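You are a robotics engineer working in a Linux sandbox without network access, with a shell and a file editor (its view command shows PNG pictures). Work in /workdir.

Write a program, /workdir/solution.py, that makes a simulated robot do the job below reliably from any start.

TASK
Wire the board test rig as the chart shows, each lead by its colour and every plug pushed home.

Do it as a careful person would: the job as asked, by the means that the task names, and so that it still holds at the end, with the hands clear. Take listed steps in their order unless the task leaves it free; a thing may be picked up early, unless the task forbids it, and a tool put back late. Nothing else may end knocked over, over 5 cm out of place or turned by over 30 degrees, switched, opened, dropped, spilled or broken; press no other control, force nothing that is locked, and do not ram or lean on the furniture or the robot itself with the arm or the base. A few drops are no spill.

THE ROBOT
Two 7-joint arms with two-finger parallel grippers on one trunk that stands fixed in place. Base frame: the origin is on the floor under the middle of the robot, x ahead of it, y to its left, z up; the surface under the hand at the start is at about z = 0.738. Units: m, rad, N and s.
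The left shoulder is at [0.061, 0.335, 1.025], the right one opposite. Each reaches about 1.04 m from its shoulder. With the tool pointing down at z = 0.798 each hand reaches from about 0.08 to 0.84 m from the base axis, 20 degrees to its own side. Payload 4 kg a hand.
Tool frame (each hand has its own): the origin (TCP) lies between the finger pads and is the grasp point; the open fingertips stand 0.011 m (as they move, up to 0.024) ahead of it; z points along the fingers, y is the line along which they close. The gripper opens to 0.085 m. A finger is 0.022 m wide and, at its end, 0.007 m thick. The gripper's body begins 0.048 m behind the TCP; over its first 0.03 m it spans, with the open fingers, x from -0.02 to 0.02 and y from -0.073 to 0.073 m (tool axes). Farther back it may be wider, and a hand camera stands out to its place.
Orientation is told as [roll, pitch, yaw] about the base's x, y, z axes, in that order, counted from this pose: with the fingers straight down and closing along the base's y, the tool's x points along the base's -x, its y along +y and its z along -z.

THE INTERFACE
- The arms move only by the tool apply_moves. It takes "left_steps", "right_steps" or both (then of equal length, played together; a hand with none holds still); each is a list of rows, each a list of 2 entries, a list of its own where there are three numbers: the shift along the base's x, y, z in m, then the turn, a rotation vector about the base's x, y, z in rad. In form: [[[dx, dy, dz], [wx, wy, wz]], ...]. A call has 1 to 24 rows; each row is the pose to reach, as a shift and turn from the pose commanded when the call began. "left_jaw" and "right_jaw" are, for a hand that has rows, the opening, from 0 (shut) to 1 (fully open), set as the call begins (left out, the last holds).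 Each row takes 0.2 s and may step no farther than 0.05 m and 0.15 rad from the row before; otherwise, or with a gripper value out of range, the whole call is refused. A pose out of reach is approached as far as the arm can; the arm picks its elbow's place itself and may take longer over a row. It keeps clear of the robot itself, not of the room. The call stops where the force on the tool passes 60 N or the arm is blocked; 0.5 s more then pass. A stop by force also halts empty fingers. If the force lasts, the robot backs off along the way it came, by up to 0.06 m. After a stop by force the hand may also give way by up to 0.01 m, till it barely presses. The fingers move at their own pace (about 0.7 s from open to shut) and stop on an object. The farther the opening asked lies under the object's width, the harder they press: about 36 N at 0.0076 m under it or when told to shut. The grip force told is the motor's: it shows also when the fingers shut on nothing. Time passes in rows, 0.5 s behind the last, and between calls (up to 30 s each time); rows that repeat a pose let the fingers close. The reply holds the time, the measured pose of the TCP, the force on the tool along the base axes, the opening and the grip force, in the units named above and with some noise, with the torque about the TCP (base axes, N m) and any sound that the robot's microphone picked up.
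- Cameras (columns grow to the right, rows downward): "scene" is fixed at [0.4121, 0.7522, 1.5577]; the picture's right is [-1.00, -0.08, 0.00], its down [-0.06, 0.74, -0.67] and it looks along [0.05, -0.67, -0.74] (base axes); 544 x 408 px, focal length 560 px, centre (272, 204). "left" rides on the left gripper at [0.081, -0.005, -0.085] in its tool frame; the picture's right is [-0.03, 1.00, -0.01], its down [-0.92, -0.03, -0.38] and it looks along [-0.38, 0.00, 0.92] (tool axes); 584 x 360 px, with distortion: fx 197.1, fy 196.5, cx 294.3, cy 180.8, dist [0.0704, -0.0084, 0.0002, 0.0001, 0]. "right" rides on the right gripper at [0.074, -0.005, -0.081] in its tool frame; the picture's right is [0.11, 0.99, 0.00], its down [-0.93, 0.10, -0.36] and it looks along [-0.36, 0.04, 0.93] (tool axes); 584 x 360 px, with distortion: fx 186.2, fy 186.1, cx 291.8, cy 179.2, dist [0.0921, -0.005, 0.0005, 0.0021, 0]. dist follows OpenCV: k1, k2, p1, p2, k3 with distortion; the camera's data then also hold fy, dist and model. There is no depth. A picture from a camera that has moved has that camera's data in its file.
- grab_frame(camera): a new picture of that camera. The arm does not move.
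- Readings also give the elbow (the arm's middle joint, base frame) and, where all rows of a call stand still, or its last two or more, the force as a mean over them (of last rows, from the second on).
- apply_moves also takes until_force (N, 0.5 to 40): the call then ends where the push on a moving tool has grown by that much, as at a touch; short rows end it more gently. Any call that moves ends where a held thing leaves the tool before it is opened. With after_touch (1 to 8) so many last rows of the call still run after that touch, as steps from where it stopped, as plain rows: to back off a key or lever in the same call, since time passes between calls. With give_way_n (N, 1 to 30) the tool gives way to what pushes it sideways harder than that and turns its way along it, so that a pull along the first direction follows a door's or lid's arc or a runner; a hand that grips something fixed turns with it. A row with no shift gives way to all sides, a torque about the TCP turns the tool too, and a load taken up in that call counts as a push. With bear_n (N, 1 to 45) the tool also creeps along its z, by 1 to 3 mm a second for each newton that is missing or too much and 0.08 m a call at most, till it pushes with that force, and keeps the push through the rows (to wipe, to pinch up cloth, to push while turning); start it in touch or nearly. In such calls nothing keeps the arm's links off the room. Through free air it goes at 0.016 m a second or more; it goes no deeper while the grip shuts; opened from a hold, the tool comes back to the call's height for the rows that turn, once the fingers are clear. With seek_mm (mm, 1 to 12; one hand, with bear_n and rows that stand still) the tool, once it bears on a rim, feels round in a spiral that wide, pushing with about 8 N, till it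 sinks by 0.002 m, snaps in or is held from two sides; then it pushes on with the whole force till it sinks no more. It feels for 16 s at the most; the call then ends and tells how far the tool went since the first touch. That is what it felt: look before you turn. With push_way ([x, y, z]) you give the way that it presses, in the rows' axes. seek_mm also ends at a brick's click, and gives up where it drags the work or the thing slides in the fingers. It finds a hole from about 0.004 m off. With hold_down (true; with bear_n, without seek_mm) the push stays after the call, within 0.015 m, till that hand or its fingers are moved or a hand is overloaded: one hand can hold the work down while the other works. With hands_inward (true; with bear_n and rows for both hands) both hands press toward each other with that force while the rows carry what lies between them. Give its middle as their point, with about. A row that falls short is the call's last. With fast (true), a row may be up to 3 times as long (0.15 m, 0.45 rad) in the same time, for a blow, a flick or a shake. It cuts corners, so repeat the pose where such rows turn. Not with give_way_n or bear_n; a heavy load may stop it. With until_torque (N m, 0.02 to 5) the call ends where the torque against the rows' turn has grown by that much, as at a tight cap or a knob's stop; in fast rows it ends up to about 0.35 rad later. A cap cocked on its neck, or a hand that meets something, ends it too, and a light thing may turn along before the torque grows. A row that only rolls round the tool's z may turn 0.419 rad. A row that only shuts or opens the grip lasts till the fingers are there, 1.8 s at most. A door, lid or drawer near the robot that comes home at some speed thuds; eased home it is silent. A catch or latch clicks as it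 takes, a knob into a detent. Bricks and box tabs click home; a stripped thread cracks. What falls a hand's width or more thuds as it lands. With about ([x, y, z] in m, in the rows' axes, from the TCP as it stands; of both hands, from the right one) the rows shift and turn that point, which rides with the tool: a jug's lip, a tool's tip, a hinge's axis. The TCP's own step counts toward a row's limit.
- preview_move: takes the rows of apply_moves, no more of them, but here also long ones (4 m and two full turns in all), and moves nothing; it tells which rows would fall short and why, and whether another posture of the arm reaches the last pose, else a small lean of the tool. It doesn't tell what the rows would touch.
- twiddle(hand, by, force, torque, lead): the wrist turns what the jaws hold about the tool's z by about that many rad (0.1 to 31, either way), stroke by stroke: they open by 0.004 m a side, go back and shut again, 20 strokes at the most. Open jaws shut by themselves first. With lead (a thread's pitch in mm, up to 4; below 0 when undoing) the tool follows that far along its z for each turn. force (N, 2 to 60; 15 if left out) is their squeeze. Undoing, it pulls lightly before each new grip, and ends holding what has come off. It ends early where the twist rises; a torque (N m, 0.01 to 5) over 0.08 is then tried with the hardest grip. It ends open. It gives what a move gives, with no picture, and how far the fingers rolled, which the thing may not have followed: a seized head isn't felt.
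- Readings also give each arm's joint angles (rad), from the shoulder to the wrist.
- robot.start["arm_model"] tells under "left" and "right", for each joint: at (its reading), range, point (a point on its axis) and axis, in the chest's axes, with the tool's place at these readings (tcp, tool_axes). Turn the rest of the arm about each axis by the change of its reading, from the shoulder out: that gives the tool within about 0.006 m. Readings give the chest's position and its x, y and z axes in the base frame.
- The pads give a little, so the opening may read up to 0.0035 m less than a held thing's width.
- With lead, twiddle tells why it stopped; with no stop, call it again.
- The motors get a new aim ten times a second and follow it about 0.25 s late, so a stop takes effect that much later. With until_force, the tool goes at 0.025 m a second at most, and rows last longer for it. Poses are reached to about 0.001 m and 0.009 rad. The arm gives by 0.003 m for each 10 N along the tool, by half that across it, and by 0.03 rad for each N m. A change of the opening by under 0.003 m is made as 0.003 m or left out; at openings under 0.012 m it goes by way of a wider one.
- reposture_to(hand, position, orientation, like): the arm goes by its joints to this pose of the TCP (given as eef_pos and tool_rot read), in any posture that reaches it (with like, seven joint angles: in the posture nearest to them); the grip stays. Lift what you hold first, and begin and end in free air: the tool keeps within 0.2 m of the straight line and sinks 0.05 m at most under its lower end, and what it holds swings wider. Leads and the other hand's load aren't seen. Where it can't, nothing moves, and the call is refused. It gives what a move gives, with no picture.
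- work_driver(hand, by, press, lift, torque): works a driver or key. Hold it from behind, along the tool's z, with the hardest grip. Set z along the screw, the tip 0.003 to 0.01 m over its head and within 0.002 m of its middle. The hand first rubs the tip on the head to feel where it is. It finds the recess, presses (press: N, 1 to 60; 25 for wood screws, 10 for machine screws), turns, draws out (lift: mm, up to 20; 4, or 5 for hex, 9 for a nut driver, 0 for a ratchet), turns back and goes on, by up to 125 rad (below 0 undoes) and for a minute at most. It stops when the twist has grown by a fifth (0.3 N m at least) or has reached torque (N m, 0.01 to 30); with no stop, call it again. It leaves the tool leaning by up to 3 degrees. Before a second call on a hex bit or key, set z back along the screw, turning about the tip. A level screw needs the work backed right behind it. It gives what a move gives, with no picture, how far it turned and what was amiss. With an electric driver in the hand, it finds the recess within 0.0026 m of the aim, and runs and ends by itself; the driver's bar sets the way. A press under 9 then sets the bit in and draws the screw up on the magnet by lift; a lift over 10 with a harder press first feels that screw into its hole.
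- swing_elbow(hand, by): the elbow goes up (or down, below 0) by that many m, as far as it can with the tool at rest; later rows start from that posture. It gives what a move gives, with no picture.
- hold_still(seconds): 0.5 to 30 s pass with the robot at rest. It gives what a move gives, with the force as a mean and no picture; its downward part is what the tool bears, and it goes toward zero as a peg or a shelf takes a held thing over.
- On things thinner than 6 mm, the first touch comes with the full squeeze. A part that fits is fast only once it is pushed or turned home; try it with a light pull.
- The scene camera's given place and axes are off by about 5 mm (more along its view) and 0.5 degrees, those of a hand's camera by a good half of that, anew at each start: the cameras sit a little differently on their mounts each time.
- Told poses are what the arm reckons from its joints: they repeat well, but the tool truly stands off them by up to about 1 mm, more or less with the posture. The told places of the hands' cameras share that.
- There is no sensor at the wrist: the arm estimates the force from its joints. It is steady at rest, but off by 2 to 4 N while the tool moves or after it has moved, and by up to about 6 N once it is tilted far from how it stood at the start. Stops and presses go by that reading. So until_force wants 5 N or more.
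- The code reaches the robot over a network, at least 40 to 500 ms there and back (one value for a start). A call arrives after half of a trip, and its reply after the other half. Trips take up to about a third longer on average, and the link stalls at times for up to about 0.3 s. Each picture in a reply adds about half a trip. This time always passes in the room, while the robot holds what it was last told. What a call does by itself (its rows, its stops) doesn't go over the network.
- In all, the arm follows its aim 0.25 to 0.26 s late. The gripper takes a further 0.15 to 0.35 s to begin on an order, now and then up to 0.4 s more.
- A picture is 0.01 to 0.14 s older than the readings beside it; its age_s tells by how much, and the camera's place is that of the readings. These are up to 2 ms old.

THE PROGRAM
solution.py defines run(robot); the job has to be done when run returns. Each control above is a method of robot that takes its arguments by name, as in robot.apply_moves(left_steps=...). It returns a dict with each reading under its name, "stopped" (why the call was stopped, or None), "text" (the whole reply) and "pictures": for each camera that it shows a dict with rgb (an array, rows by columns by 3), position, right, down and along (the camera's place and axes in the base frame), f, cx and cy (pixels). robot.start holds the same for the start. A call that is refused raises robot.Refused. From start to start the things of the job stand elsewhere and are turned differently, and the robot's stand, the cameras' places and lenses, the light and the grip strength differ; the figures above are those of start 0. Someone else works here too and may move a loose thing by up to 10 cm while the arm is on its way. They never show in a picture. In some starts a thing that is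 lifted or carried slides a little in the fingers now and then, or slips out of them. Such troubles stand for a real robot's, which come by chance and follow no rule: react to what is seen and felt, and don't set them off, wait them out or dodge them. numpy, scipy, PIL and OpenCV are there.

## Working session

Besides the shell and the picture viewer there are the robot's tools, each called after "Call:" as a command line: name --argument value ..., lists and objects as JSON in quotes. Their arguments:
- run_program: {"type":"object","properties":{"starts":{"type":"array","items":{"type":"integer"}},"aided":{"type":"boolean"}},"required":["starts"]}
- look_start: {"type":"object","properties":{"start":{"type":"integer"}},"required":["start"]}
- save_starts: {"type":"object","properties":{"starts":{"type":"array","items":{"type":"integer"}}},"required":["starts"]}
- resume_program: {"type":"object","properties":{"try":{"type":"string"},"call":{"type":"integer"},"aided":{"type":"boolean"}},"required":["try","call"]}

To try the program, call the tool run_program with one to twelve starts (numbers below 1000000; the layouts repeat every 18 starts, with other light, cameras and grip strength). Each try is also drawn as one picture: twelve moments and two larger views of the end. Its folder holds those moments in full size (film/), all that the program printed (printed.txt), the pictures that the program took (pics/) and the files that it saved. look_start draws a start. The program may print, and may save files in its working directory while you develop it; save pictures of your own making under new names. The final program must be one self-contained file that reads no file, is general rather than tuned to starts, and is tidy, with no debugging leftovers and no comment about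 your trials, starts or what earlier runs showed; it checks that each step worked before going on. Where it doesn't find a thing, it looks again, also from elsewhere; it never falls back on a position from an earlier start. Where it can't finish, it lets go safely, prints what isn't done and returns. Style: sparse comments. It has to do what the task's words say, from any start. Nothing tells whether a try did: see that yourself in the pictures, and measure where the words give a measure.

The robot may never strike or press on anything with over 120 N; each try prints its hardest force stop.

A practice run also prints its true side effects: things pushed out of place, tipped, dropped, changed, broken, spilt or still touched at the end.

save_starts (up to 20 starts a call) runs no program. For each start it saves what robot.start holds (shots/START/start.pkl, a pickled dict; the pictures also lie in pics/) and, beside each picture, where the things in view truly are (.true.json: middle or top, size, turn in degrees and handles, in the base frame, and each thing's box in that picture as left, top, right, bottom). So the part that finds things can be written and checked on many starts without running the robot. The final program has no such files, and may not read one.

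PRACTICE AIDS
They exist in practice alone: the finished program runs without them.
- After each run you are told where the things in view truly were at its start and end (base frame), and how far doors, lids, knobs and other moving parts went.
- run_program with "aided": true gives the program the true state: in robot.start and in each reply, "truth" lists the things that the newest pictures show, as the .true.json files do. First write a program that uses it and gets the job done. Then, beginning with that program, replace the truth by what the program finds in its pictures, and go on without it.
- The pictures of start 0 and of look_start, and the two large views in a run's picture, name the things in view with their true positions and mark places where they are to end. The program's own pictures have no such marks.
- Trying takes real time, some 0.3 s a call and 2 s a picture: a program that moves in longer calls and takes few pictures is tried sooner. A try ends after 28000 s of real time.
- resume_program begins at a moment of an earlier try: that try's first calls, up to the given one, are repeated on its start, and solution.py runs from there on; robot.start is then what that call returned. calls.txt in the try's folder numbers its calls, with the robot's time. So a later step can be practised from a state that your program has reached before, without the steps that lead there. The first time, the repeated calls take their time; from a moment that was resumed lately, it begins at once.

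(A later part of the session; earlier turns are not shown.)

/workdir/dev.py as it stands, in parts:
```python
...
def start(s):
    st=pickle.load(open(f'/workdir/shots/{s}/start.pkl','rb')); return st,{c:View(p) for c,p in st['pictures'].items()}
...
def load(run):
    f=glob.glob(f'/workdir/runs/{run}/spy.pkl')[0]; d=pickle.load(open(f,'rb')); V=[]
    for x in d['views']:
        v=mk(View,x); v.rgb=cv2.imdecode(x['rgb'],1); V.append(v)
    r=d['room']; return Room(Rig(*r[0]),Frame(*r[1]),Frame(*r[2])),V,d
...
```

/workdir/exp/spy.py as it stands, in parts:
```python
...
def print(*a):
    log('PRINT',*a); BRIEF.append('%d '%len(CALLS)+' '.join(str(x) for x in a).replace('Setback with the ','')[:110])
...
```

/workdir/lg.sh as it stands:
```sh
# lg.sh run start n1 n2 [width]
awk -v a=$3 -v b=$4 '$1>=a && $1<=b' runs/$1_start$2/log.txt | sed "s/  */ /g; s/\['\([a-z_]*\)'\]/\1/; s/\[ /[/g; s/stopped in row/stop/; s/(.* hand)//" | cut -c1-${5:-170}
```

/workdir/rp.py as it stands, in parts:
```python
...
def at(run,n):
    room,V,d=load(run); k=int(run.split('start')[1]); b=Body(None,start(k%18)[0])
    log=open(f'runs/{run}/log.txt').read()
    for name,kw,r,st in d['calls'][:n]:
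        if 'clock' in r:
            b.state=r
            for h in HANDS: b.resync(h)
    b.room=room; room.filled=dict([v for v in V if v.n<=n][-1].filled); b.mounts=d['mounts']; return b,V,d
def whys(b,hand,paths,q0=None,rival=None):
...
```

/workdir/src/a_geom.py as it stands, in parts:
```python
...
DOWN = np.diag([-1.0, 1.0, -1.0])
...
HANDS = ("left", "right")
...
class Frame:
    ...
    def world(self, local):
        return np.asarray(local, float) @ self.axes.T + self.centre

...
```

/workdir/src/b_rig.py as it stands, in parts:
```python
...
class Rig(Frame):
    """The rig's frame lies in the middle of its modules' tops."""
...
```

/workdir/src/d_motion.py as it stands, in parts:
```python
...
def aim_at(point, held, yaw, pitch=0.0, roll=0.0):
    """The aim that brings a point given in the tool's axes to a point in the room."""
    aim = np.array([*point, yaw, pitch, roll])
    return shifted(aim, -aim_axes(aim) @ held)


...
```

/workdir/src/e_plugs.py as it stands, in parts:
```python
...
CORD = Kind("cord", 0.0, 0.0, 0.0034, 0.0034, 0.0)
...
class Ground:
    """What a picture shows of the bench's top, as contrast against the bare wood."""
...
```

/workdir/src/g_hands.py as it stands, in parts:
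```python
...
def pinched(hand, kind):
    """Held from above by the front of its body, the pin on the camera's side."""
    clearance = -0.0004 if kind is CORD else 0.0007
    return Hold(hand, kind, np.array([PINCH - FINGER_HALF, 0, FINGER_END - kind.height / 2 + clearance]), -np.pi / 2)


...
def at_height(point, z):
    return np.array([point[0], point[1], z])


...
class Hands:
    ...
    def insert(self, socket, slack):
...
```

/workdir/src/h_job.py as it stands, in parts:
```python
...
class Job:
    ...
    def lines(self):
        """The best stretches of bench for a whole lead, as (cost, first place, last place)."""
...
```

Call:
run_program --starts '[10,32,71,19,20,22,23,25]'

```text
start 10: the program ran to its end; ended at 465 s after 184 calls; force stops 0; side effects: none; picture: runs/044_start10/film.png
truly, at the start (base frame, m): grey test lead middle [0.568, 0.454, 0.736]; grey barrel plug middle [0.51, 0.489, 0.738], turned 29.0 degrees; grey barrel plug middle [0.479, 0.546, 0.738], turned -124.0 degrees; red test lead middle [0.379, 0.335, 0.736]; red banana plug middle [0.31, 0.422, 0.738], turned 38.0 degrees; red banana plug middle [0.346, 0.44, 0.738], turned -157.0 degrees; yellow test lead middle [0.409, 0.352, 0.737]; yellow banana plug middle [0.421, 0.422, 0.738], turned -46.0 degrees; yellow banana plug middle [0.465, 0.472, 0.738], turned -24.0 degrees; black test lead middle [0.463, -0.162, 0.736]; black banana plug middle [0.567, -0.133, 0.738], turned -83.0 degrees; black banana plug middle [0.572, -0.173, 0.738], turned 98.0 degrees; blue test lead middle [0.458, -0.252, 0.736]; blue banana plug middle [0.561, -0.213, 0.738], turned 118.0 degrees; blue banana plug middle [0.562, -0.282, 0.738], turned -111.0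 degrees; green test lead middle [0.443, -0.433, 0.736]
truly, at the end (base frame, m): grey test lead middle [0.566, 0.455, 0.736]; grey barrel plug middle [0.502, 0.489, 0.738], turned 35.0 degrees; grey barrel plug middle [0.479, 0.546, 0.738], turned -131.0 degrees; red test lead middle [0.379, 0.335, 0.736]; red banana plug middle [0.31, 0.422, 0.738], turned 29.0 degrees; red banana plug middle [0.345, 0.44, 0.738], turned -164.0 degrees; yellow test lead middle [0.409, 0.352, 0.737]; yellow banana plug middle [0.421, 0.423, 0.738], turned -45.0 degrees; yellow banana plug middle [0.465, 0.472, 0.738], turned -24.0 degrees; black test lead middle [0.463, -0.162, 0.736]; black banana plug middle [0.567, -0.133, 0.738], turned -83.0 degrees; black banana plug middle [0.572, -0.173, 0.738], turned -83.0 degrees; blue test lead middle [0.512, 0.001, 0.785]; blue banana plug middle [0.524, 0.098, 0.753], turned -172.0 degrees; blue banana plug middle [0.543, 0.082, 0.788], turned -70.0 degrees; green test lead middle [0.482, 0.586, 0.749]
SystemError: end 
3 setbacks, 465 s sim, 800 s real

start 32: the program ran to its end; ended at 447 s after 166 calls; force stops 0; side effects: none; picture: runs/044_start32/film.png
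truly, at the start (base frame, m): grey test lead middle [0.591, 0.41, 0.738]; grey barrel plug middle [0.532, 0.512, 0.74], turned 27.0 degrees; grey barrel plug middle [0.59, 0.505, 0.74], turned -156.0 degrees; red test lead middle [0.384, 0.337, 0.738]; red banana plug middle [0.388, 0.451, 0.74], turned -3.0 degrees; red banana plug middle [0.404, 0.431, 0.74], turned -171.0 degrees; yellow test lead middle [0.389, 0.303, 0.739]; yellow banana plug middle [0.482, 0.402, 0.74], turned 129.0 degrees; yellow banana plug middle [0.456, 0.331, 0.74], turned 147.0 degrees; black test lead middle [0.535, -0.184, 0.737]; black banana plug middle [0.632, -0.153, 0.74], turned 115.0 degrees; black banana plug middle [0.644, -0.168, 0.74], turned 99.0 degrees; blue test lead middle [0.521, -0.141, 0.739]; blue banana plug middle [0.59, -0.235, 0.74], turned 55.0 degrees; blue banana plug middle [0.561, -0.23, 0.74], turned -148.0 degrees; green test lead middle [0.48, -0.334, 0.738]
truly, at the end (base frame, m): grey test lead middle [0.585, 0.41, 0.737]; grey barrel plug middle [0.527, 0.509, 0.74], turned 5.0 degrees; grey barrel plug middle [0.591, 0.505, 0.74], turned -158.0 degrees; red test lead middle [0.384, 0.337, 0.738]; red banana plug middle [0.388, 0.451, 0.74], turned -3.0 degrees; red banana plug middle [0.404, 0.431, 0.74], turned 9.0 degrees; yellow test lead middle [0.42, -0.013, 0.762]; yellow banana plug middle [0.511, 0.001, 0.79], turned 175.0 degrees; yellow banana plug middle [0.475, -0.003, 0.778], turned 158.0 degrees; black test lead middle [0.535, -0.182, 0.738]; black banana plug middle [0.633, -0.154, 0.74], turned 105.0 degrees; black banana plug middle [0.644, -0.168, 0.74], turned -78.0 degrees; blue test lead middle [0.485, 0.042, 0.788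]; blue banana plug middle [0.502, -0.024, 0.79], turned -75.0 degrees; blue banana plug middle [0.515, 0.074, 0.79], turned -32.0 degrees; green test lead middle [0.629, 0.445, 0.753]
SystemError: end 
3 setbacks, 447 s sim, 712 s real

start 71: the program ran to its end; ended at 545 s after 203 calls; force stops 0; side effects: none; picture: runs/044_start71/film.png
truly, at the start (base frame, m): grey test lead middle [0.475, 0.371, 0.736]; grey barrel plug middle [0.487, 0.434, 0.737], turned 135.0 degrees; grey barrel plug middle [0.48, 0.49, 0.737], turned -28.0 degrees; red test lead middle [0.29, 0.317, 0.735]; red banana plug middle [0.304, 0.402, 0.737], turned -4.0 degrees; red banana plug middle [0.287, 0.439, 0.737], turned -9.0 degrees; yellow test lead middle [0.442, 0.25, 0.734]; yellow banana plug middle [0.404, 0.354, 0.737], turned 2.0 degrees; yellow banana plug middle [0.443, 0.361, 0.737], turned -81.0 degrees; black test lead middle [0.361, -0.193, 0.735]; black banana plug middle [0.448, -0.201, 0.737], turned -114.0 degrees; black banana plug middle [0.478, -0.231, 0.737], turned 72.0 degrees; blue test lead middle [0.38, -0.285, 0.735]; blue banana plug middle [0.486, -0.265, 0.737], turned -86.0 degrees; blue banana plug middle [0.489, -0.305, 0.737], turned 95.0 degrees; green test lead middle [0.259, -0.366, 0.735]
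truly, at the end (base frame, m): grey test lead middle [0.475, 0.369, 0.736]; grey barrel plug middle [0.489, 0.436, 0.737], turned -46.0 degrees; grey barrel plug middle [0.48, 0.491, 0.737], turned -20.0 degrees; red test lead middle [0.29, 0.318, 0.736]; red banana plug middle [0.304, 0.403, 0.737], turned -11.0 degrees; red banana plug middle [0.286, 0.439, 0.737], turned -52.0 degrees; yellow test lead middle [0.268, 0.203, 0.784]; yellow banana plug middle [0.361, 0.156, 0.787], turned 110.0 degrees; yellow banana plug middle [0.273, 0.122, 0.737], turned 11.0 degrees; black test lead middle [0.361, -0.193, 0.735]; black banana plug middle [0.448, -0.201, 0.737], turned -113.0 degrees; black banana plug middle [0.478, -0.231, 0.737], turned 72.0 degrees; blue test lead middle [0.445, 0.361, 0.749]; blue banana plug middle [0.389, 0.482, 0.738], turned -143.0 degrees; blue banana plug middle [0.541, 0.398, 0.738], turned -171.0 degrees; green test lead middle [0.269, -0.361, 0.735]
SystemError: end 
3 setbacks, 545 s sim, 977 s real

start 19: the program ran to its end; ended at 539 s after 195 calls; force stops 0; side effects: none; picture: runs/044_start19/film.png
truly, at the start (base frame, m): grey test lead middle [0.552, 0.323, 0.745]; grey barrel plug middle [0.528, 0.422, 0.747], turned -18.0 degrees; grey barrel plug middle [0.628, 0.419, 0.747], turned -56.0 degrees; red test lead middle [0.394, 0.324, 0.746]; red banana plug middle [0.392, 0.423, 0.747], turned -6.0 degrees; red banana plug middle [0.373, 0.427, 0.747], turned -1.0 degrees; yellow test lead middle [0.458, 0.338, 0.745]; yellow banana plug middle [0.468, 0.423, 0.747], turned -28.0 degrees; yellow banana plug middle [0.493, 0.455, 0.747], turned 159.0 degrees; black test lead middle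 [0.404, -0.205, 0.745]; black banana plug middle [0.515, -0.198, 0.747], turned -100.0 degrees; black banana plug middle [0.507, -0.237, 0.747], turned 80.0 degrees; blue test lead middle [0.356, -0.273, 0.745]; blue banana plug middle [0.463, -0.263, 0.747], turned -102.0 degrees; blue banana plug middle [0.456, -0.338, 0.747], turned 60.0 degrees; green test lead middle [0.32, -0.462, 0.745]
truly, at the end (base frame, m): grey test lead middle [0.552, 0.323, 0.745]; grey barrel plug middle [0.526, 0.424, 0.747], turned -12.0 degrees; grey barrel plug middle [0.628, 0.419, 0.747], turned -23.0 degrees; red test lead middle [0.394, 0.325, 0.745]; red banana plug middle [0.392, 0.423, 0.747], turned -7.0 degrees; red banana plug middle [0.372, 0.429, 0.747], turned -25.0 degrees; yellow test lead middle [0.51, -0.01, 0.821]; yellow banana plug middle [0.461, 0.024, 0.797], turned 66.0 degrees; yellow banana plug middle [0.528, -0.084, 0.797], turned -2.0 degrees; black test lead middle [0.404, -0.205, 0.745]; black banana plug middle [0.514, -0.198, 0.747], turned -100.0 degrees; black banana plug middle [0.507, -0.237, 0.747], turned -100.0 degrees; blue test lead middle [0.524, 0.334, 0.754]; blue banana plug middle [0.493, 0.426, 0.747], turned -4.0 degrees; blue banana plug middle [0.547, 0.425, 0.748], turned -47.0 degrees; green test lead middle [0.32, -0.462, 0.745]
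SystemError: end 
4 setbacks, 539 s sim, 793 s real

start 20: the program ran to its end; ended at 392 s after 159 calls; force stops 0; side effects: none; picture: runs/044_start20/film.png
truly, at the start (base frame, m): grey test lead middle [0.595, 0.185, 0.744]; grey barrel plug middle [0.584, 0.291, 0.747], turned -90.0 degrees; grey barrel plug middle [0.624, 0.288, 0.747], turned -108.0 degrees; red test lead middle [0.357, 0.243, 0.745]; red banana plug middle [0.332, 0.346, 0.747], turned -142.0 degrees; red banana plug middle [0.368, 0.35, 0.747], turned 178.0 degrees; yellow test lead middle [0.49, 0.341, 0.745]; yellow banana plug middle [0.473, 0.476, 0.747], turned 1.0 degrees; yellow banana plug middle [0.531, 0.41, 0.747], turned -171.0 degrees; black test lead middle [0.5, -0.273, 0.746]; black banana plug middle [0.602, -0.236, 0.747], turned 100.0 degrees; black banana plug middle [0.61, -0.277, 0.747], turned 100.0 degrees; blue test lead middle [0.394, -0.346, 0.743]; blue banana plug middle [0.476, -0.278, 0.747], turned 85.0 degrees; blue banana plug middle [0.503, -0.341, 0.747], turned 115.0 degrees; green test lead middle [0.525, -0.498, 0.745]
truly, at the end (base frame, m): grey test lead middle [0.595, 0.185, 0.744]; grey barrel plug middle [0.584, 0.291, 0.747], turned -93.0 degrees; grey barrel plug middle [0.624, 0.288, 0.747], turned -95.0 degrees; red test lead middle [0.357, 0.243, 0.745]; red banana plug middle [0.332, 0.346, 0.747], turned -142.0 degrees; red banana plug middle [0.368, 0.35, 0.747], turned 178.0 degrees; yellow test lead middle [0.619, -0.17, 0.782]; yellow banana plug middle [0.562, -0.075, 0.8], turned 30.0 degrees; yellow banana plug middle [0.644, -0.113, 0.797], turned -77.0 degrees; black test lead middle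 [0.501, -0.257, 0.745]; black banana plug middle [0.603, -0.237, 0.747], turned 89.0 degrees; black banana plug middle [0.612, -0.271, 0.747], turned 93.0 degrees; blue test lead middle [0.48, -0.058, 0.84]; blue banana plug middle [0.509, 0.003, 0.797], turned -102.0 degrees; blue banana plug middle [0.508, -0.096, 0.797], turned 68.0 degrees; green test lead middle [0.46, -0.046, 0.771]
SystemError: end 
3 setbacks, 392 s sim, 591 s real

start 22: the program ran to its end; ended at 479 s after 195 calls; force stops 0; side effects: none; picture: runs/044_start22/film.png
truly, at the start (base frame, m): grey test lead middle [0.516, 0.337, 0.737]; grey barrel plug middle [0.545, 0.409, 0.739], turned -58.0 degrees; grey barrel plug middle [0.609, 0.415, 0.739], turned 143.0 degrees; red test lead middle [0.368, 0.308, 0.737]; red banana plug middle [0.36, 0.409, 0.739], turned -2.0 degrees; red banana plug middle [0.394, 0.421, 0.739], turned 175.0 degrees; yellow test lead middle [0.439, 0.357, 0.738]; yellow banana plug middle [0.439, 0.477, 0.739], turned -27.0 degrees; yellow banana plug middle [0.49, 0.442, 0.739], turned -32.0 degrees; black test lead middle [0.392, -0.217, 0.738]; black banana plug middle [0.513, -0.201, 0.739], turned -79.0 degrees; black banana plug middle [0.482, -0.257, 0.739], turned 84.0 degrees; blue test lead middle [0.278, -0.301, 0.737]; blue banana plug middle [0.379, -0.218, 0.74], turned 25.0 degrees; blue banana plug middle [0.368, -0.296, 0.739], turned 121.0 degrees; green test lead middle [0.442, -0.247, 0.741]
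truly, at the end (base frame, m): grey test lead middle [0.516, 0.337, 0.737]; grey barrel plug middle [0.545, 0.409, 0.739], turned -58.0 degrees; grey barrel plug middle [0.609, 0.415, 0.739], turned 143.0 degrees; red test lead middle [0.368, 0.308, 0.737]; red banana plug middle [0.36, 0.409, 0.739], turned -2.0 degrees; red banana plug middle [0.394, 0.421, 0.739], turned 175.0 degrees; yellow test lead middle [0.439, 0.357, 0.738]; yellow banana plug middle [0.439, 0.477, 0.739], turned -27.0 degrees; yellow banana plug middle [0.49, 0.442, 0.739], turned -32.0 degrees; black test lead middle [0.356, -0.184, 0.737]; black banana plug middle [0.474, -0.197, 0.739], turned -94.0 degrees; black banana plug middle [0.434, -0.253, 0.739], turned 62.0 degrees; blue test lead middle [0.612, 0.214, 0.764]; blue banana plug middle [0.636, 0.157, 0.739], turned 68.0 degrees; blue banana plug middle [0.545, 0.128, 0.789], turned -41.0 degrees; green test lead middle [0.43, 0.497, 0.76]
SystemError: end 
4 setbacks, 479 s sim, 736 s real

start 23: the program ran to its end; ended at 750 s after 271 calls; force stops 0; side effects: none; picture: runs/044_start23/film.png
truly, at the start (base frame, m): grey test lead middle [0.432, 0.35, 0.742]; grey barrel plug middle [0.413, 0.421, 0.743], turned -153.0 degrees; grey barrel plug middle [0.536, 0.435, 0.743], turned 128.0 degrees; red test lead middle [0.353, 0.286, 0.741]; red banana plug middle [0.312, 0.385, 0.743], turned 3.0 degrees; red banana plug middle [0.335, 0.39, 0.743], turned -163.0 degrees; yellow test lead middle [0.434, 0.246, 0.741]; yellow banana plug middle [0.376, 0.339, 0.747], turned -173.0 degrees; yellow banana plug middle [0.41, 0.354, 0.744], turned -96.0 degrees; black test lead middle [0.451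, -0.221, 0.741]; black banana plug middle [0.554, -0.181, 0.743], turned -97.0 degrees; black banana plug middle [0.558, -0.221, 0.743], turned 97.0 degrees; blue test lead middle [0.512, -0.213, 0.741]; blue banana plug middle [0.619, -0.237, 0.743], turned -114.0 degrees; blue banana plug middle [0.602, -0.274, 0.743], turned 67.0 degrees; green test lead middle [0.383, -0.365, 0.741]
truly, at the end (base frame, m): grey test lead middle [0.432, 0.35, 0.741]; grey barrel plug middle [0.413, 0.421, 0.743], turned -153.0 degrees; grey barrel plug middle [0.537, 0.434, 0.743], turned 128.0 degrees; red test lead middle [0.353, 0.286, 0.741]; red banana plug middle [0.312, 0.385, 0.743], turned 5.0 degrees; red banana plug middle [0.335, 0.39, 0.743], turned 23.0 degrees; yellow test lead middle [0.435, 0.246, 0.741]; yellow banana plug middle [0.376, 0.339, 0.747], turned -176.0 degrees; yellow banana plug middle [0.41, 0.354, 0.744], turned -78.0 degrees; black test lead middle [0.451, -0.221, 0.741]; black banana plug middle [0.554, -0.18, 0.743], turned -81.0 degrees; black banana plug middle [0.558, -0.221, 0.743], turned 101.0 degrees; blue test lead middle [0.431, 0.438, 0.746]; blue banana plug middle [0.525, 0.376, 0.743], turned -143.0 degrees; blue banana plug middle [0.447, 0.444, 0.746], turned 113.0 degrees; green test lead middle [0.411, -0.071, 0.767]
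SystemError: end 
7 setbacks, 749 s sim, 1168 s real

start 25: the program ran to its end; ended at 470 s after 180 calls; force stops 0; side effects: none; picture: runs/044_start25/film.png
truly, at the start (base frame, m): grey test lead middle [0.55, 0.32, 0.752]; grey barrel plug middle [0.548, 0.427, 0.755], turned -11.0 degrees; grey barrel plug middle [0.588, 0.42, 0.755], turned 172.0 degrees; red test lead middle [0.334, 0.319, 0.754]; red banana plug middle [0.283, 0.408, 0.755], turned 28.0 degrees; red banana plug middle [0.301, 0.413, 0.755], turned -52.0 degrees; yellow test lead middle [0.366, 0.359, 0.753]; yellow banana plug middle [0.344, 0.467, 0.755], turned 3.0 degrees; yellow banana plug middle [0.384, 0.468, 0.755], turned -178.0 degrees; black test lead middle [0.414, -0.172, 0.753]; black banana plug middle [0.517, -0.153, 0.755], turned -87.0 degrees; black banana plug middle [0.521, -0.193, 0.755], turned 96.0 degrees; blue test lead middle [0.306, -0.274, 0.751]; blue banana plug middle [0.406, -0.166, 0.755], turned 143.0 degrees; blue banana plug middle [0.393, -0.317, 0.755], turned 105.0 degrees; green test lead middle [0.459, -0.255, 0.753]
truly, at the end (base frame, m): grey test lead middle [0.55, 0.32, 0.753]; grey barrel plug middle [0.548, 0.426, 0.755], turned -9.0 degrees; grey barrel plug middle [0.588, 0.42, 0.755], turned 170.0 degrees; red test lead middle [0.335, 0.321, 0.753]; red banana plug middle [0.283, 0.408, 0.755], turned 29.0 degrees; red banana plug middle [0.297, 0.416, 0.755], turned -124.0 degrees; yellow test lead middle [0.498, -0.045, 0.817]; yellow banana plug middle [0.485, 0.065, 0.805], turned 7.0 degrees; yellow banana plug middle [0.513, 0.021, 0.806], turned -65.0 degrees; black test lead middle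 [0.413, -0.167, 0.753]; black banana plug middle [0.517, -0.153, 0.755], turned -90.0 degrees; black banana plug middle [0.521, -0.189, 0.755], turned 90.0 degrees; blue test lead middle [0.588, 0.532, 0.772]; blue banana plug middle [0.495, 0.509, 0.755], turned 73.0 degrees; blue banana plug middle [0.632, 0.432, 0.755], turned -133.0 degrees; green test lead middle [0.386, 0.102, 0.822]
SystemError: end 
3 setbacks, 469 s sim, 747 s real
```

```bash
cd /workdir; for s in 10 32 71 19 20 22 23 25; do echo "== $s"; grep -E "PRINT|clear_rig|lift_off|lay_aside|cord3" runs/044_start$s/log.txt | grep -v "\['" | cut -c1-120 | sed 's/Setback with the//; s/  */ /g'; done
```

```text
== 10
105 290s PRINT blue lead: the right hand doesn't hold it as it should.
111 299s clear_rig
157 397s PRINT green lead: the right hand doesn't hold it as it should.
162 404s clear_rig
164 408s close_view left green/cord3 [0.5567 0.0397 0.785 ] hd75 s0.90 
166 414s lift_off left green/cord3 [0.5581 0.0473 0.785 ] hd75 s0.86 0.0174
170 438s lay_aside
== 32
106 293s PRINT green lead: the right hand doesn't hold it as it should.
112 304s clear_rig
114 309s close_view left green/cord3 [0.5762 0.1897 0.7876] hd23 s0.58 
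116 314s close_view left green/cord3 [0.5762 0.1897 0.7876] hd-158 s0.58 
119 323s lift_off left green/cord3 [0.5819 0.1901 0.7876] hd-150 s0.82 0.0114
123 346s lay_aside
151 420s PRINT yellow lead: the left hand doesn't hold it as it should.
157 430s clear_rig
== 71
135 370s PRINT yellow lead: the left hand doesn't hold it as it should.
140 378s clear_rig
142 381s close_view left yellow/cord3 [0.3916 0.0601 0.7846] hd15 s0.91 
144 385s lift_off left yellow/cord3 [0.3939 0.0689 0.7846] hd15 s0.86 0.0174
148 407s lay_aside
176 479s PRINT blue lead: the right hand doesn't hold it as it should.
182 488s clear_rig
184 493s close_view left blue/cord3 [0.4794 0.1473 0.7846] hd75 s0.88 
186 499s lift_off left blue/cord3 [0.4794 0.1485 0.7846] hd75 s0.83 0.0174
190 520s lay_aside
== 19
98 270s PRINT white lead: the right arm finds no clear way on.
122 346s PRINT white lead: the right hand doesn't hold it as it should.
128 356s clear_rig
130 361s close_view left white/cord3 [0.4712 0.0772 0.7941] hd38 s0.88 
132 366s close_view left white/cord3 [0.4712 0.0772 0.7941] hd-142 s0.88 
135 375s close_view left white/cord3 [0.4572 0.0652 0.7941] hd45 s0.87 
138 384s close_view left white/cord3 [0.4572 0.0652 0.7941] hd-135 s0.87 
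141 393s close_view left white/cord3 [0.4782 0.0402 0.7941] hd30 s0.56 
143 401s close_view left white/cord3 [0.4782 0.0402 0.7941] hd-150 s0.56 
168 472s PRINT blue lead: the right hand doesn't hold it as it should.
174 482s clear_rig
176 486s close_view left blue/cord3 [0.5588 0.039 0.7941] hd-90 s0.89 
178 492s lift_off left blue/cord3 [0.555 0.0288 0.7941] hd-90 s0.85 0.0174
182 514s lay_aside
== 20
66 169s close_view right blue/cord3 [ 0.5564 -0.2577 0.7453] hd-75 s0.71 
68 173s drag right blue/cord3 [ 0.5569 -0.259 0.7453] hd-75 s0.73 0.0174 
114 286s PRINT green lead: the right hand doesn't hold it as it should.
120 296s clear_rig
144 366s PRINT yellow lead: the left hand doesn't hold it as it should.
150 376s clear_rig
== 22
29 59s PRINT Looking again, as the left hand didn't get there: out of reach.
137 343s PRINT green lead: the right hand doesn't hold it as it should.
143 352s clear_rig
145 356s close_view left green/cord3 [0.5661 0.1191 0.7859] hd90 s0.88 
147 362s lift_off left green/cord3 [0.5659 0.1258 0.7859] hd90 s0.87 0.0174
151 384s lay_aside
180 456s PRINT blue lead: the right hand doesn't hold it as it should.
186 465s clear_rig
== 23
86 247s PRINT white lead: the right hand doesn't hold it as it should.
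86 247s lay_aside
117 323s PRINT white lead: the right hand doesn't hold it as it should.
117 323s lay_aside
151 423s PRINT white lead: its second plug had to be laid out anew.
201 563s PRINT blue lead: the right hand doesn't hold it as it should.
207 574s clear_rig
209 578s close_view left blue/cord3 [0.475 0.0342 0.7902] hd75 s0.90 
211 584s lift_off left blue/cord3 [0.4762 0.0354 0.7902] hd75 s0.83 0.0174
215 607s lay_aside
243 682s PRINT green lead: the right hand doesn't hold it as it should.
249 692s clear_rig
251 697s close_view left green/cord3 [0.4868 0.0205 0.7902] hd60 s0.87 
253 703s lift_off left green/cord3 [0.4872 0.0214 0.7902] hd60 s0.82 0.0174
257 726s lay_aside
259 727s PRINT green lead: the left arm finds no clear way on.
== 25
109 284s PRINT blue lead: the right hand doesn't hold it as it should.
115 295s clear_rig
117 300s close_view left blue/cord3 [0.5415 0.2368 0.8028] hd53 s0.85 
119 306s lift_off left blue/cord3 [0.5412 0.2355 0.8028] hd53 s0.89 0.0174
123 330s lay_aside
166 444s PRINT yellow lead: the left hand doesn't hold it as it should.
171 452s clear_rig
```

```bash
cd /workdir && python3 - <<'EOF'
import pickle
for s in (10,32,20,22,25,19):
    d=pickle.load(open('runs/044_start%d/spy.pkl'%s,'rb'))
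    print(s,[(v['n'],v['colour']) for v in d['views'] if v['tag']=='clear_rig'])
EOF
```

```text
10 [(113, 'blue'), (164, 'green')]
32 [(114, 'green'), (159, 'yellow')]
20 [(122, 'green'), (152, 'yellow')]
22 [(145, 'green'), (188, 'blue')]
25 [(117, 'blue'), (173, 'yellow')]
19 [(130, 'white'), (176, 'blue')]
```

```bash
cd /workdir && python3 rg.py 044 10:113 32:159 20:122,152 22:188 25:173 19:130,132
```

```text
(no output)
```

View /workdir/tmp/a.png

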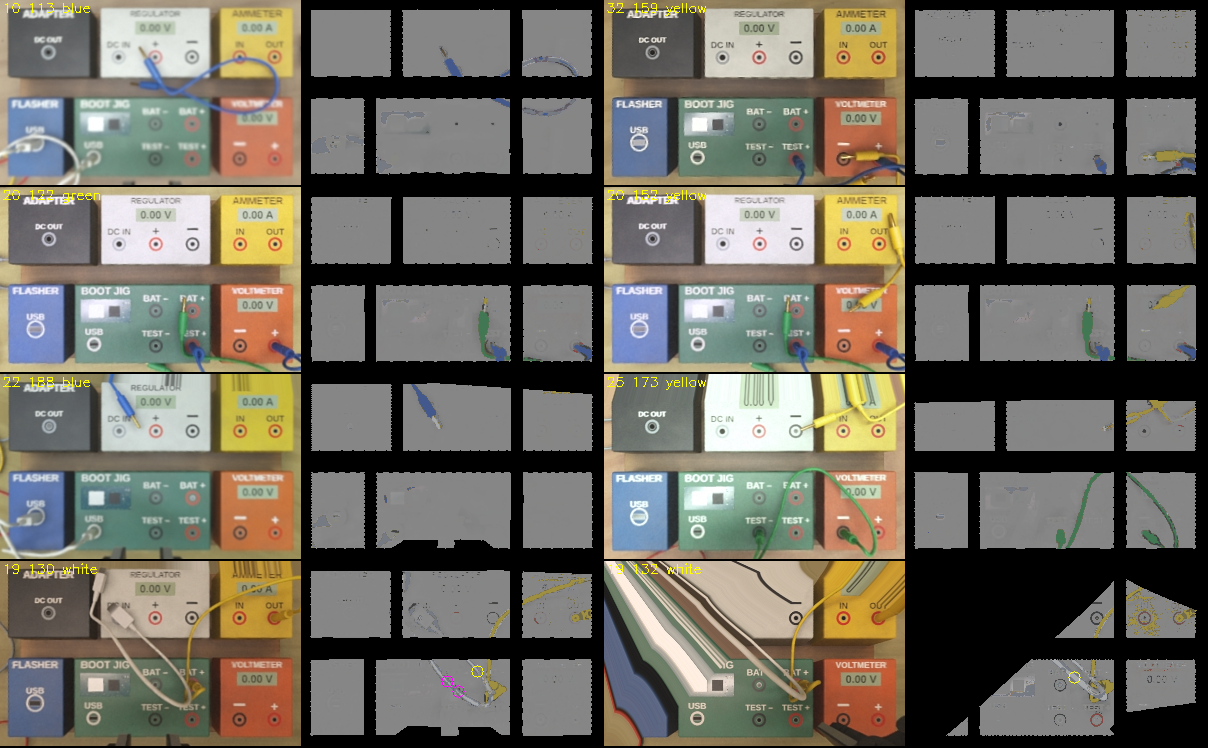

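```bash
cd /workdir && python3 - <<'EOF'
import pickle,glob,numpy as np,sys
sys.path.insert(0,'src')
from d_motion import *
out=[]
for f in sorted(glob.glob('shots/*/start.pkl')):
    s=pickle.load(open(f,'rb'))
    for h in HANDS:
        p=s['pictures'][h]; A=Rotation.from_euler('xyz',s[h+'_tool_rot']).as_matrix()@DOWN
        al=np.array(p['along'])@A; e=(np.array(p['position'])-s[h+'_eef_pos'])@A
        tilt=np.arctan2(-al[0],al[2]); top=tilt-np.arctan(p['cy']/p['f'])*0.97; tip=np.arctan2(e[0]-0.011,0.024-e[2])
        out.append((tilt,top,tip,(top+tip)/2,tip-top))
o=np.array(out); print(np.percentile(o,[0,10,50,90,100],axis=0).round(2))
EOF
cat src/a_geom.py | sed -n 1,118p
```

```text
[[ 0.36 -0.37  0.53  0.08  0.67]
 [ 0.37 -0.35  0.54  0.11  0.72]
 [ 0.44 -0.25  0.56  0.15  0.81]
 [ 0.51 -0.16  0.59  0.21  0.91]
 [ 0.53 -0.07  0.6   0.26  0.96]]
from collections import defaultdict, namedtuple
from contextlib import contextmanager
from functools import partial
from itertools import product

import cv2
import numpy as np
from scipy import ndimage
from scipy.optimize import least_squares, linear_sum_assignment, minimize
from scipy.spatial import cKDTree
from scipy.spatial.transform import Rotation

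DOWN = np.diag([-1.0, 1.0, -1.0])
UP = np.array([0.0, 0.0, 1.0])
HANDS = ("left", "right")


class Trouble(Exception):
    """A step did not work."""


def unit(v):
    v = np.asarray(v, float)
    return v / max(np.linalg.norm(v), 1e-12)


def rot(vec):
    return cv2.Rodrigues(np.asarray(vec, float))[0]


def rot_z(angle):
    return rot([0, 0, angle])


def rot_y(angle):
    return rot([0, angle, 0])


def rotvec(matrix):
    return Rotation.from_matrix(matrix).as_rotvec()


def wrap(angle):
    return (angle + np.pi) % (2 * np.pi) - np.pi


class Frame:
    """An upright frame: its origin and its turn about the vertical."""

    def __init__(self, x, y, z, yaw):
        self.centre, self.yaw, self.axes = np.array([x, y, z]), yaw, rot_z(yaw)

    def world(self, local):
        return np.asarray(local, float) @ self.axes.T + self.centre

    def local(self, points):
        return (np.asarray(points, float) - self.centre) @ self.axes


class View:
    """A picture with its camera's pose and lens."""

    def __init__(self, data):
        self.rgb = np.ascontiguousarray(data["rgb"])
        self.pos = np.array(data["position"], float)
        u, _, vt = np.linalg.svd(np.column_stack([data["right"], data["down"], data["along"]]))
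        self.axes = u @ vt
        self.f = np.array([data["f"], data.get("fy", data["f"])], float)
        self.c = np.array([data["cx"], data["cy"]], float)
        self.dist = np.array(data.get("dist", np.zeros(5)), float)
        self.tool, self.width = None, None

    def project(self, points):
        q = (np.asarray(points, float) - self.pos) @ self.axes
        z = np.maximum(q[..., 2], 1e-4)
        x, y = q[..., 0] / z, q[..., 1] / z
        r2 = np.minimum(x * x + y * y, 3.2)
        k1, k2, p1, p2, k3 = self.dist
        gain = 1 + r2 * (k1 + r2 * (k2 + r2 * k3))
        u = x * gain + 2 * p1 * x * y + p2 * (r2 + 2 * x * x)
        v = y * gain + p1 * (r2 + 2 * y * y) + 2 * p2 * x * y
        return np.stack([u, v], -1) * self.f + self.c

    def rays(self, pixels):
        pixels = np.asarray(pixels, float)
        matrix = np.array([[self.f[0], 0, self.c[0]], [0, self.f[1], self.c[1]], [0, 0, 1]])
        flat = cv2.undistortPointsIter(pixels.reshape(-1, 1, 2), matrix, self.dist, None, None,
                                       (cv2.TERM_CRITERIA_COUNT, 20, 0))[:, 0]
        rays = np.column_stack([flat, np.ones(len(flat))]) @ self.axes.T
        rays /= np.linalg.norm(rays, axis=1, keepdims=True)
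        return rays.reshape(pixels.shape[:-1] + (3,))

    def all_rays(self):
        h, w = self.rgb.shape[:2]
        coarse = np.stack(np.meshgrid(*[(np.arange(n // 4) + 0.5) * n / (n // 4) - 0.5 for n in (w, h)]), -1)
        return cv2.resize(self.rays(coarse), (w, h))

    def past_fingers(self, rays):
        """Which rays the camera's own gripper lets by."""
        if self.tool is None:
            return np.ones(rays.shape[:-1], bool)
        eye, rays = (self.pos - self.tool[0]) @ self.tool[1], rays @ self.tool[1]
        front, back = [eye + rays * ((x - eye[0]) / np.minimum(rays[..., :1], -1e-6)) for x in (0.012, -0.012)]
        end = 0.027 - 1.75 * self.width ** 2
        inside = np.abs(back[..., 1]) < np.minimum(self.width / 2 - 0.003, 0.065 + front[..., 2])
        outside = np.abs(front[..., 1]) > self.width / 2 + 0.014 + 0.55 * (end - front[..., 2])
        return (front[..., 2] > end) | (inside | outside) & (front[..., 2] > -0.04)

    def on_plane(self, rays, z):
        return self.pos + rays * ((z - self.pos[2]) / np.minimum(rays[..., 2:], -1e-6))

    def sample(self, points, image=None):
        """The picture's values at a grid of points in the room, and where it shows them."""
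        image = self.rgb if image is None else image
        uv = np.clip(self.project(points), -9, 9999).astype(np.float32)
        h, w = image.shape[:2]
        seen = (uv[..., 0] >= 0) & (uv[..., 0] <= w - 1) & (uv[..., 1] >= 0) & (uv[..., 1] <= h - 1)
        return cv2.remap(image, uv, None, cv2.INTER_LINEAR, borderMode=cv2.BORDER_REPLICATE), seen
```

```bash
cd /workdir && cat rp.py; bash lg.sh 044 23 249 262 170; python3 - <<'EOF'
import pickle,numpy as np
np.set_printoptions(precision=2,suppress=True)
d=pickle.load(open('/workdir/runs/044_start23/spy.pkl','rb'))
for n in range(250,260):
    c=d['calls'][n]; r=c[2]
    if 'left_eef_pos' in r: print(n+1,c[0],np.array(r['left_eef_pos']),np.array(r['left_joint angles']),np.array(r['right_eef_pos']))
EOF
bash lg.sh 044 19 84 99 170
```

```text
# replay helper: at(run,n) -> Body in the state after call n
from mock import *
import collections
def at(run,n):
    room,V,d=load(run); k=int(run.split('start')[1]); b=Body(None,start(k%18)[0])
    log=open(f'runs/{run}/log.txt').read()
    for name,kw,r,st in d['calls'][:n]:
        if 'clock' in r:
            b.state=r
            for h in HANDS: b.resync(h)
    b.room=room; room.filled=dict([v for v in V if v.n<=n][-1].filled); b.mounts=d['mounts']; return b,V,d
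def whys(b,hand,paths,q0=None,rival=None):
    C=collections.Counter()
    for p in paths:
        p=np.array([b.aims[hand],*p] if q0 is None else p); q=(b.joints(hand) if q0 is None else q0)[None]; w=None
        for k,(a,c) in enumerate(zip(p,p[1:])):
            for aim in np.linspace(a,c,16):
                q,ok=b.arms[hand].settle(q,aim[None,:3],aim_axes(aim[None])); w=why(b,hand,q[0],rival) or (None if ok[0] else 'reach')
                if w: break
            if w: break
        C[k,w]+=1
    return dict(C)
def whyat(b,hand,aim): return dict(collections.Counter(why(b,hand,q) for q in b.arms[hand].inverse(aim[:3],aim_axes(aim))))
249 692s clear_rig
251 697s rig [-0.2 0.7] 0.0 
251 697s close_view left green/cord3 [0.4868 0.0205 0.7902] hd60 s0.87 
253 703s rig [-0.7 0.5] 0.0 
253 703s lift_off left green/cord3 [0.4872 0.0214 0.7902] hd60 s0.82 0.0174
256 710s lift_off left [0.4876 0.0237 0.8124] F [-1.9 2.1 1.9] w 0.0017 
256 710s pull [0.4884 0.0236 0.9318 4.1888 0. 0. ] [0.4284 0.0236 1.1818 4.1888 0. 0. ]
257 726s lay_aside
257 726s put_down 0.4
259 727s PRINT Setback with the green lead: the left arm finds no clear way on.
259 727s clear_hands
260 729s clear_hands left [0.4286 0.0231 1.1814] F [0.2 0.2 0.6] w 0.0136 heard: thud
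252 apply_moves [ 0.45 -0.05  0.86] [ 0.65  0.74 -0.2   1.42  0.16  1.   -1.94] [ 0.62 -0.32  1.01]
254 apply_moves [0.49 0.02 0.83] [ 0.49  0.74 -0.21  1.51  0.18  0.91 -1.81] [ 0.62 -0.32  1.01]
255 apply_moves [0.49 0.02 0.81] [ 0.5   0.78 -0.2   1.52  0.18  0.86 -1.81] [ 0.62 -0.32  1.01]
256 apply_moves [0.49 0.02 0.81] [ 0.5   0.78 -0.2   1.52  0.19  0.86 -1.81] [ 0.62 -0.32  1.01]
257 apply_moves [0.43 0.02 1.18] [ 0.57  0.45 -0.24  0.86  0.11  1.84 -1.81] [ 0.62 -0.32  1.01]
258 apply_moves [0.43 0.02 1.18] [ 0.57  0.45 -0.24  0.86  0.11  1.84 -1.81] [ 0.62 -0.32  1.01]
260 apply_moves [0.43 0.02 1.18] [ 0.57  0.45 -0.24  0.86  0.11  1.84 -1.81] [ 0.62 -0.32  1.01]
88 230s begin_lead
88 230s look_around 
92 237s take_plug 
92 237s close_view right white/wide8 [0.5756 -0.2377 0.7504] hd62 s0.88 
94 262s close_view right white/wide8 [0.5718 -0.2413 0.7504] hd-116 s0.86 
97 270s pick right white/wide8 [0.5754 -0.2365 0.7504] hd64 s0.88 0.0225 
98 270s PRINT Setback with the white lead: the right arm finds no clear way on.
98 270s clear_hands
```

```bash
cd /workdir && cat > tmp/t.py <<'EOF'
from rp import *
from h_job import *
np.set_printoptions(precision=2,suppress=True,linewidth=200)
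b,V,d=at('044_start23',258); b.room.pale=d['pale']; b.room.rig=Rig(*V[-1].rig)
b.aims['left'][3]=4.1888
j=Job(b,{}); j.colour='green'; j.loose_ends['green']=b.room.rig.world([0,0.3,0])
j.grounds=[Ground(v,b.room) for v in V if v.tag=='look_around' and v.n<249][-2:]
L=j.lines()
for l in L[:60:6]: print(round(l[0],2),l[1],l[2])
hold=pinched('left',CORD); now=b.aims['left']; rig=b.room.rig; paths=[]
for (cost, first, last), turn, pitch in product(L[::4], (0, -0.7, 0.7), (0,-0.3)):
    points = [at_height(first, rig.table + 0.4), at_height(last, rig.table + 0.04), at_height(last, rig.table + 0.01)]
    paths.append([aim_at(point, hold.nose, now[3] + turn, pitch) for point in points])
print(whys(b,'left',paths))
EOF
PYTHONPATH=.:src python3 tmp/t.py
```

```text
Traceback (most recent call last):
  File "/workdir/tmp/t.py", line 1, in <module>
    from rp import *
  File "/workdir/rp.py", line 2, in <module>
    from mock import *
  File "/workdir/mock.py", line 2, in <module>
    from dev import *
  File "/workdir/dev.py", line 2, in <module>
    from h_job import *
  File "/workdir/src/h_job.py", line 1, in <module>
    from g_hands import *
  File "/workdir/src/g_hands.py", line 1, in <module>
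    from f_survey import *
  File "/workdir/src/f_survey.py", line 1, in <module>
    from e_plugs import *
  File "/workdir/src/e_plugs.py", line 1, in <module>
    from d_motion import *
  File "/workdir/src/d_motion.py", line 1, in <module>
    from c_arm import *
  File "/workdir/src/c_arm.py", line 1, in <module>
    from b_room import *
  File "/workdir/src/b_room.py", line 1, in <module>
    from b_rig import *
  File "/workdir/src/b_rig.py", line 1, in <module>
    from a_geom import *
  File "/workdir/src/a_geom.py", line 6, in <module>
    import cv2
ModuleNotFoundError: No module named 'cv2'
```

```bash
cd /workdir && echo $PYTHONPATH; PYTHONPATH=$PYTHONPATH:.:src python3 tmp/t.py
```

```text
2.1 [ 0.47 -0.28  0.74] [ 0.63 -0.26  0.74]
2.4 [ 0.63 -0.26  0.74] [ 0.48 -0.29  0.74]
2.54 [ 0.53 -0.27  0.74] [ 0.69 -0.23  0.74]
2.74 [ 0.47 -0.28  0.74] [ 0.63 -0.22  0.74]
2.85 [ 0.59 -0.26  0.74] [ 0.43 -0.26  0.74]
2.97 [ 0.71 -0.21  0.74] [ 0.58 -0.28  0.74]
3.07 [ 0.6  -0.3   0.74] [ 0.73 -0.2   0.74]
3.16 [ 0.58 -0.28  0.74] [ 0.73 -0.24  0.74]
3.3 [ 0.57 -0.26  0.74] [ 0.41 -0.26  0.74]
3.5 [ 0.71 -0.23  0.74] [ 0.55 -0.25  0.74]
{(0, 'j5'): 89, (0, 'j3'): 1}
```

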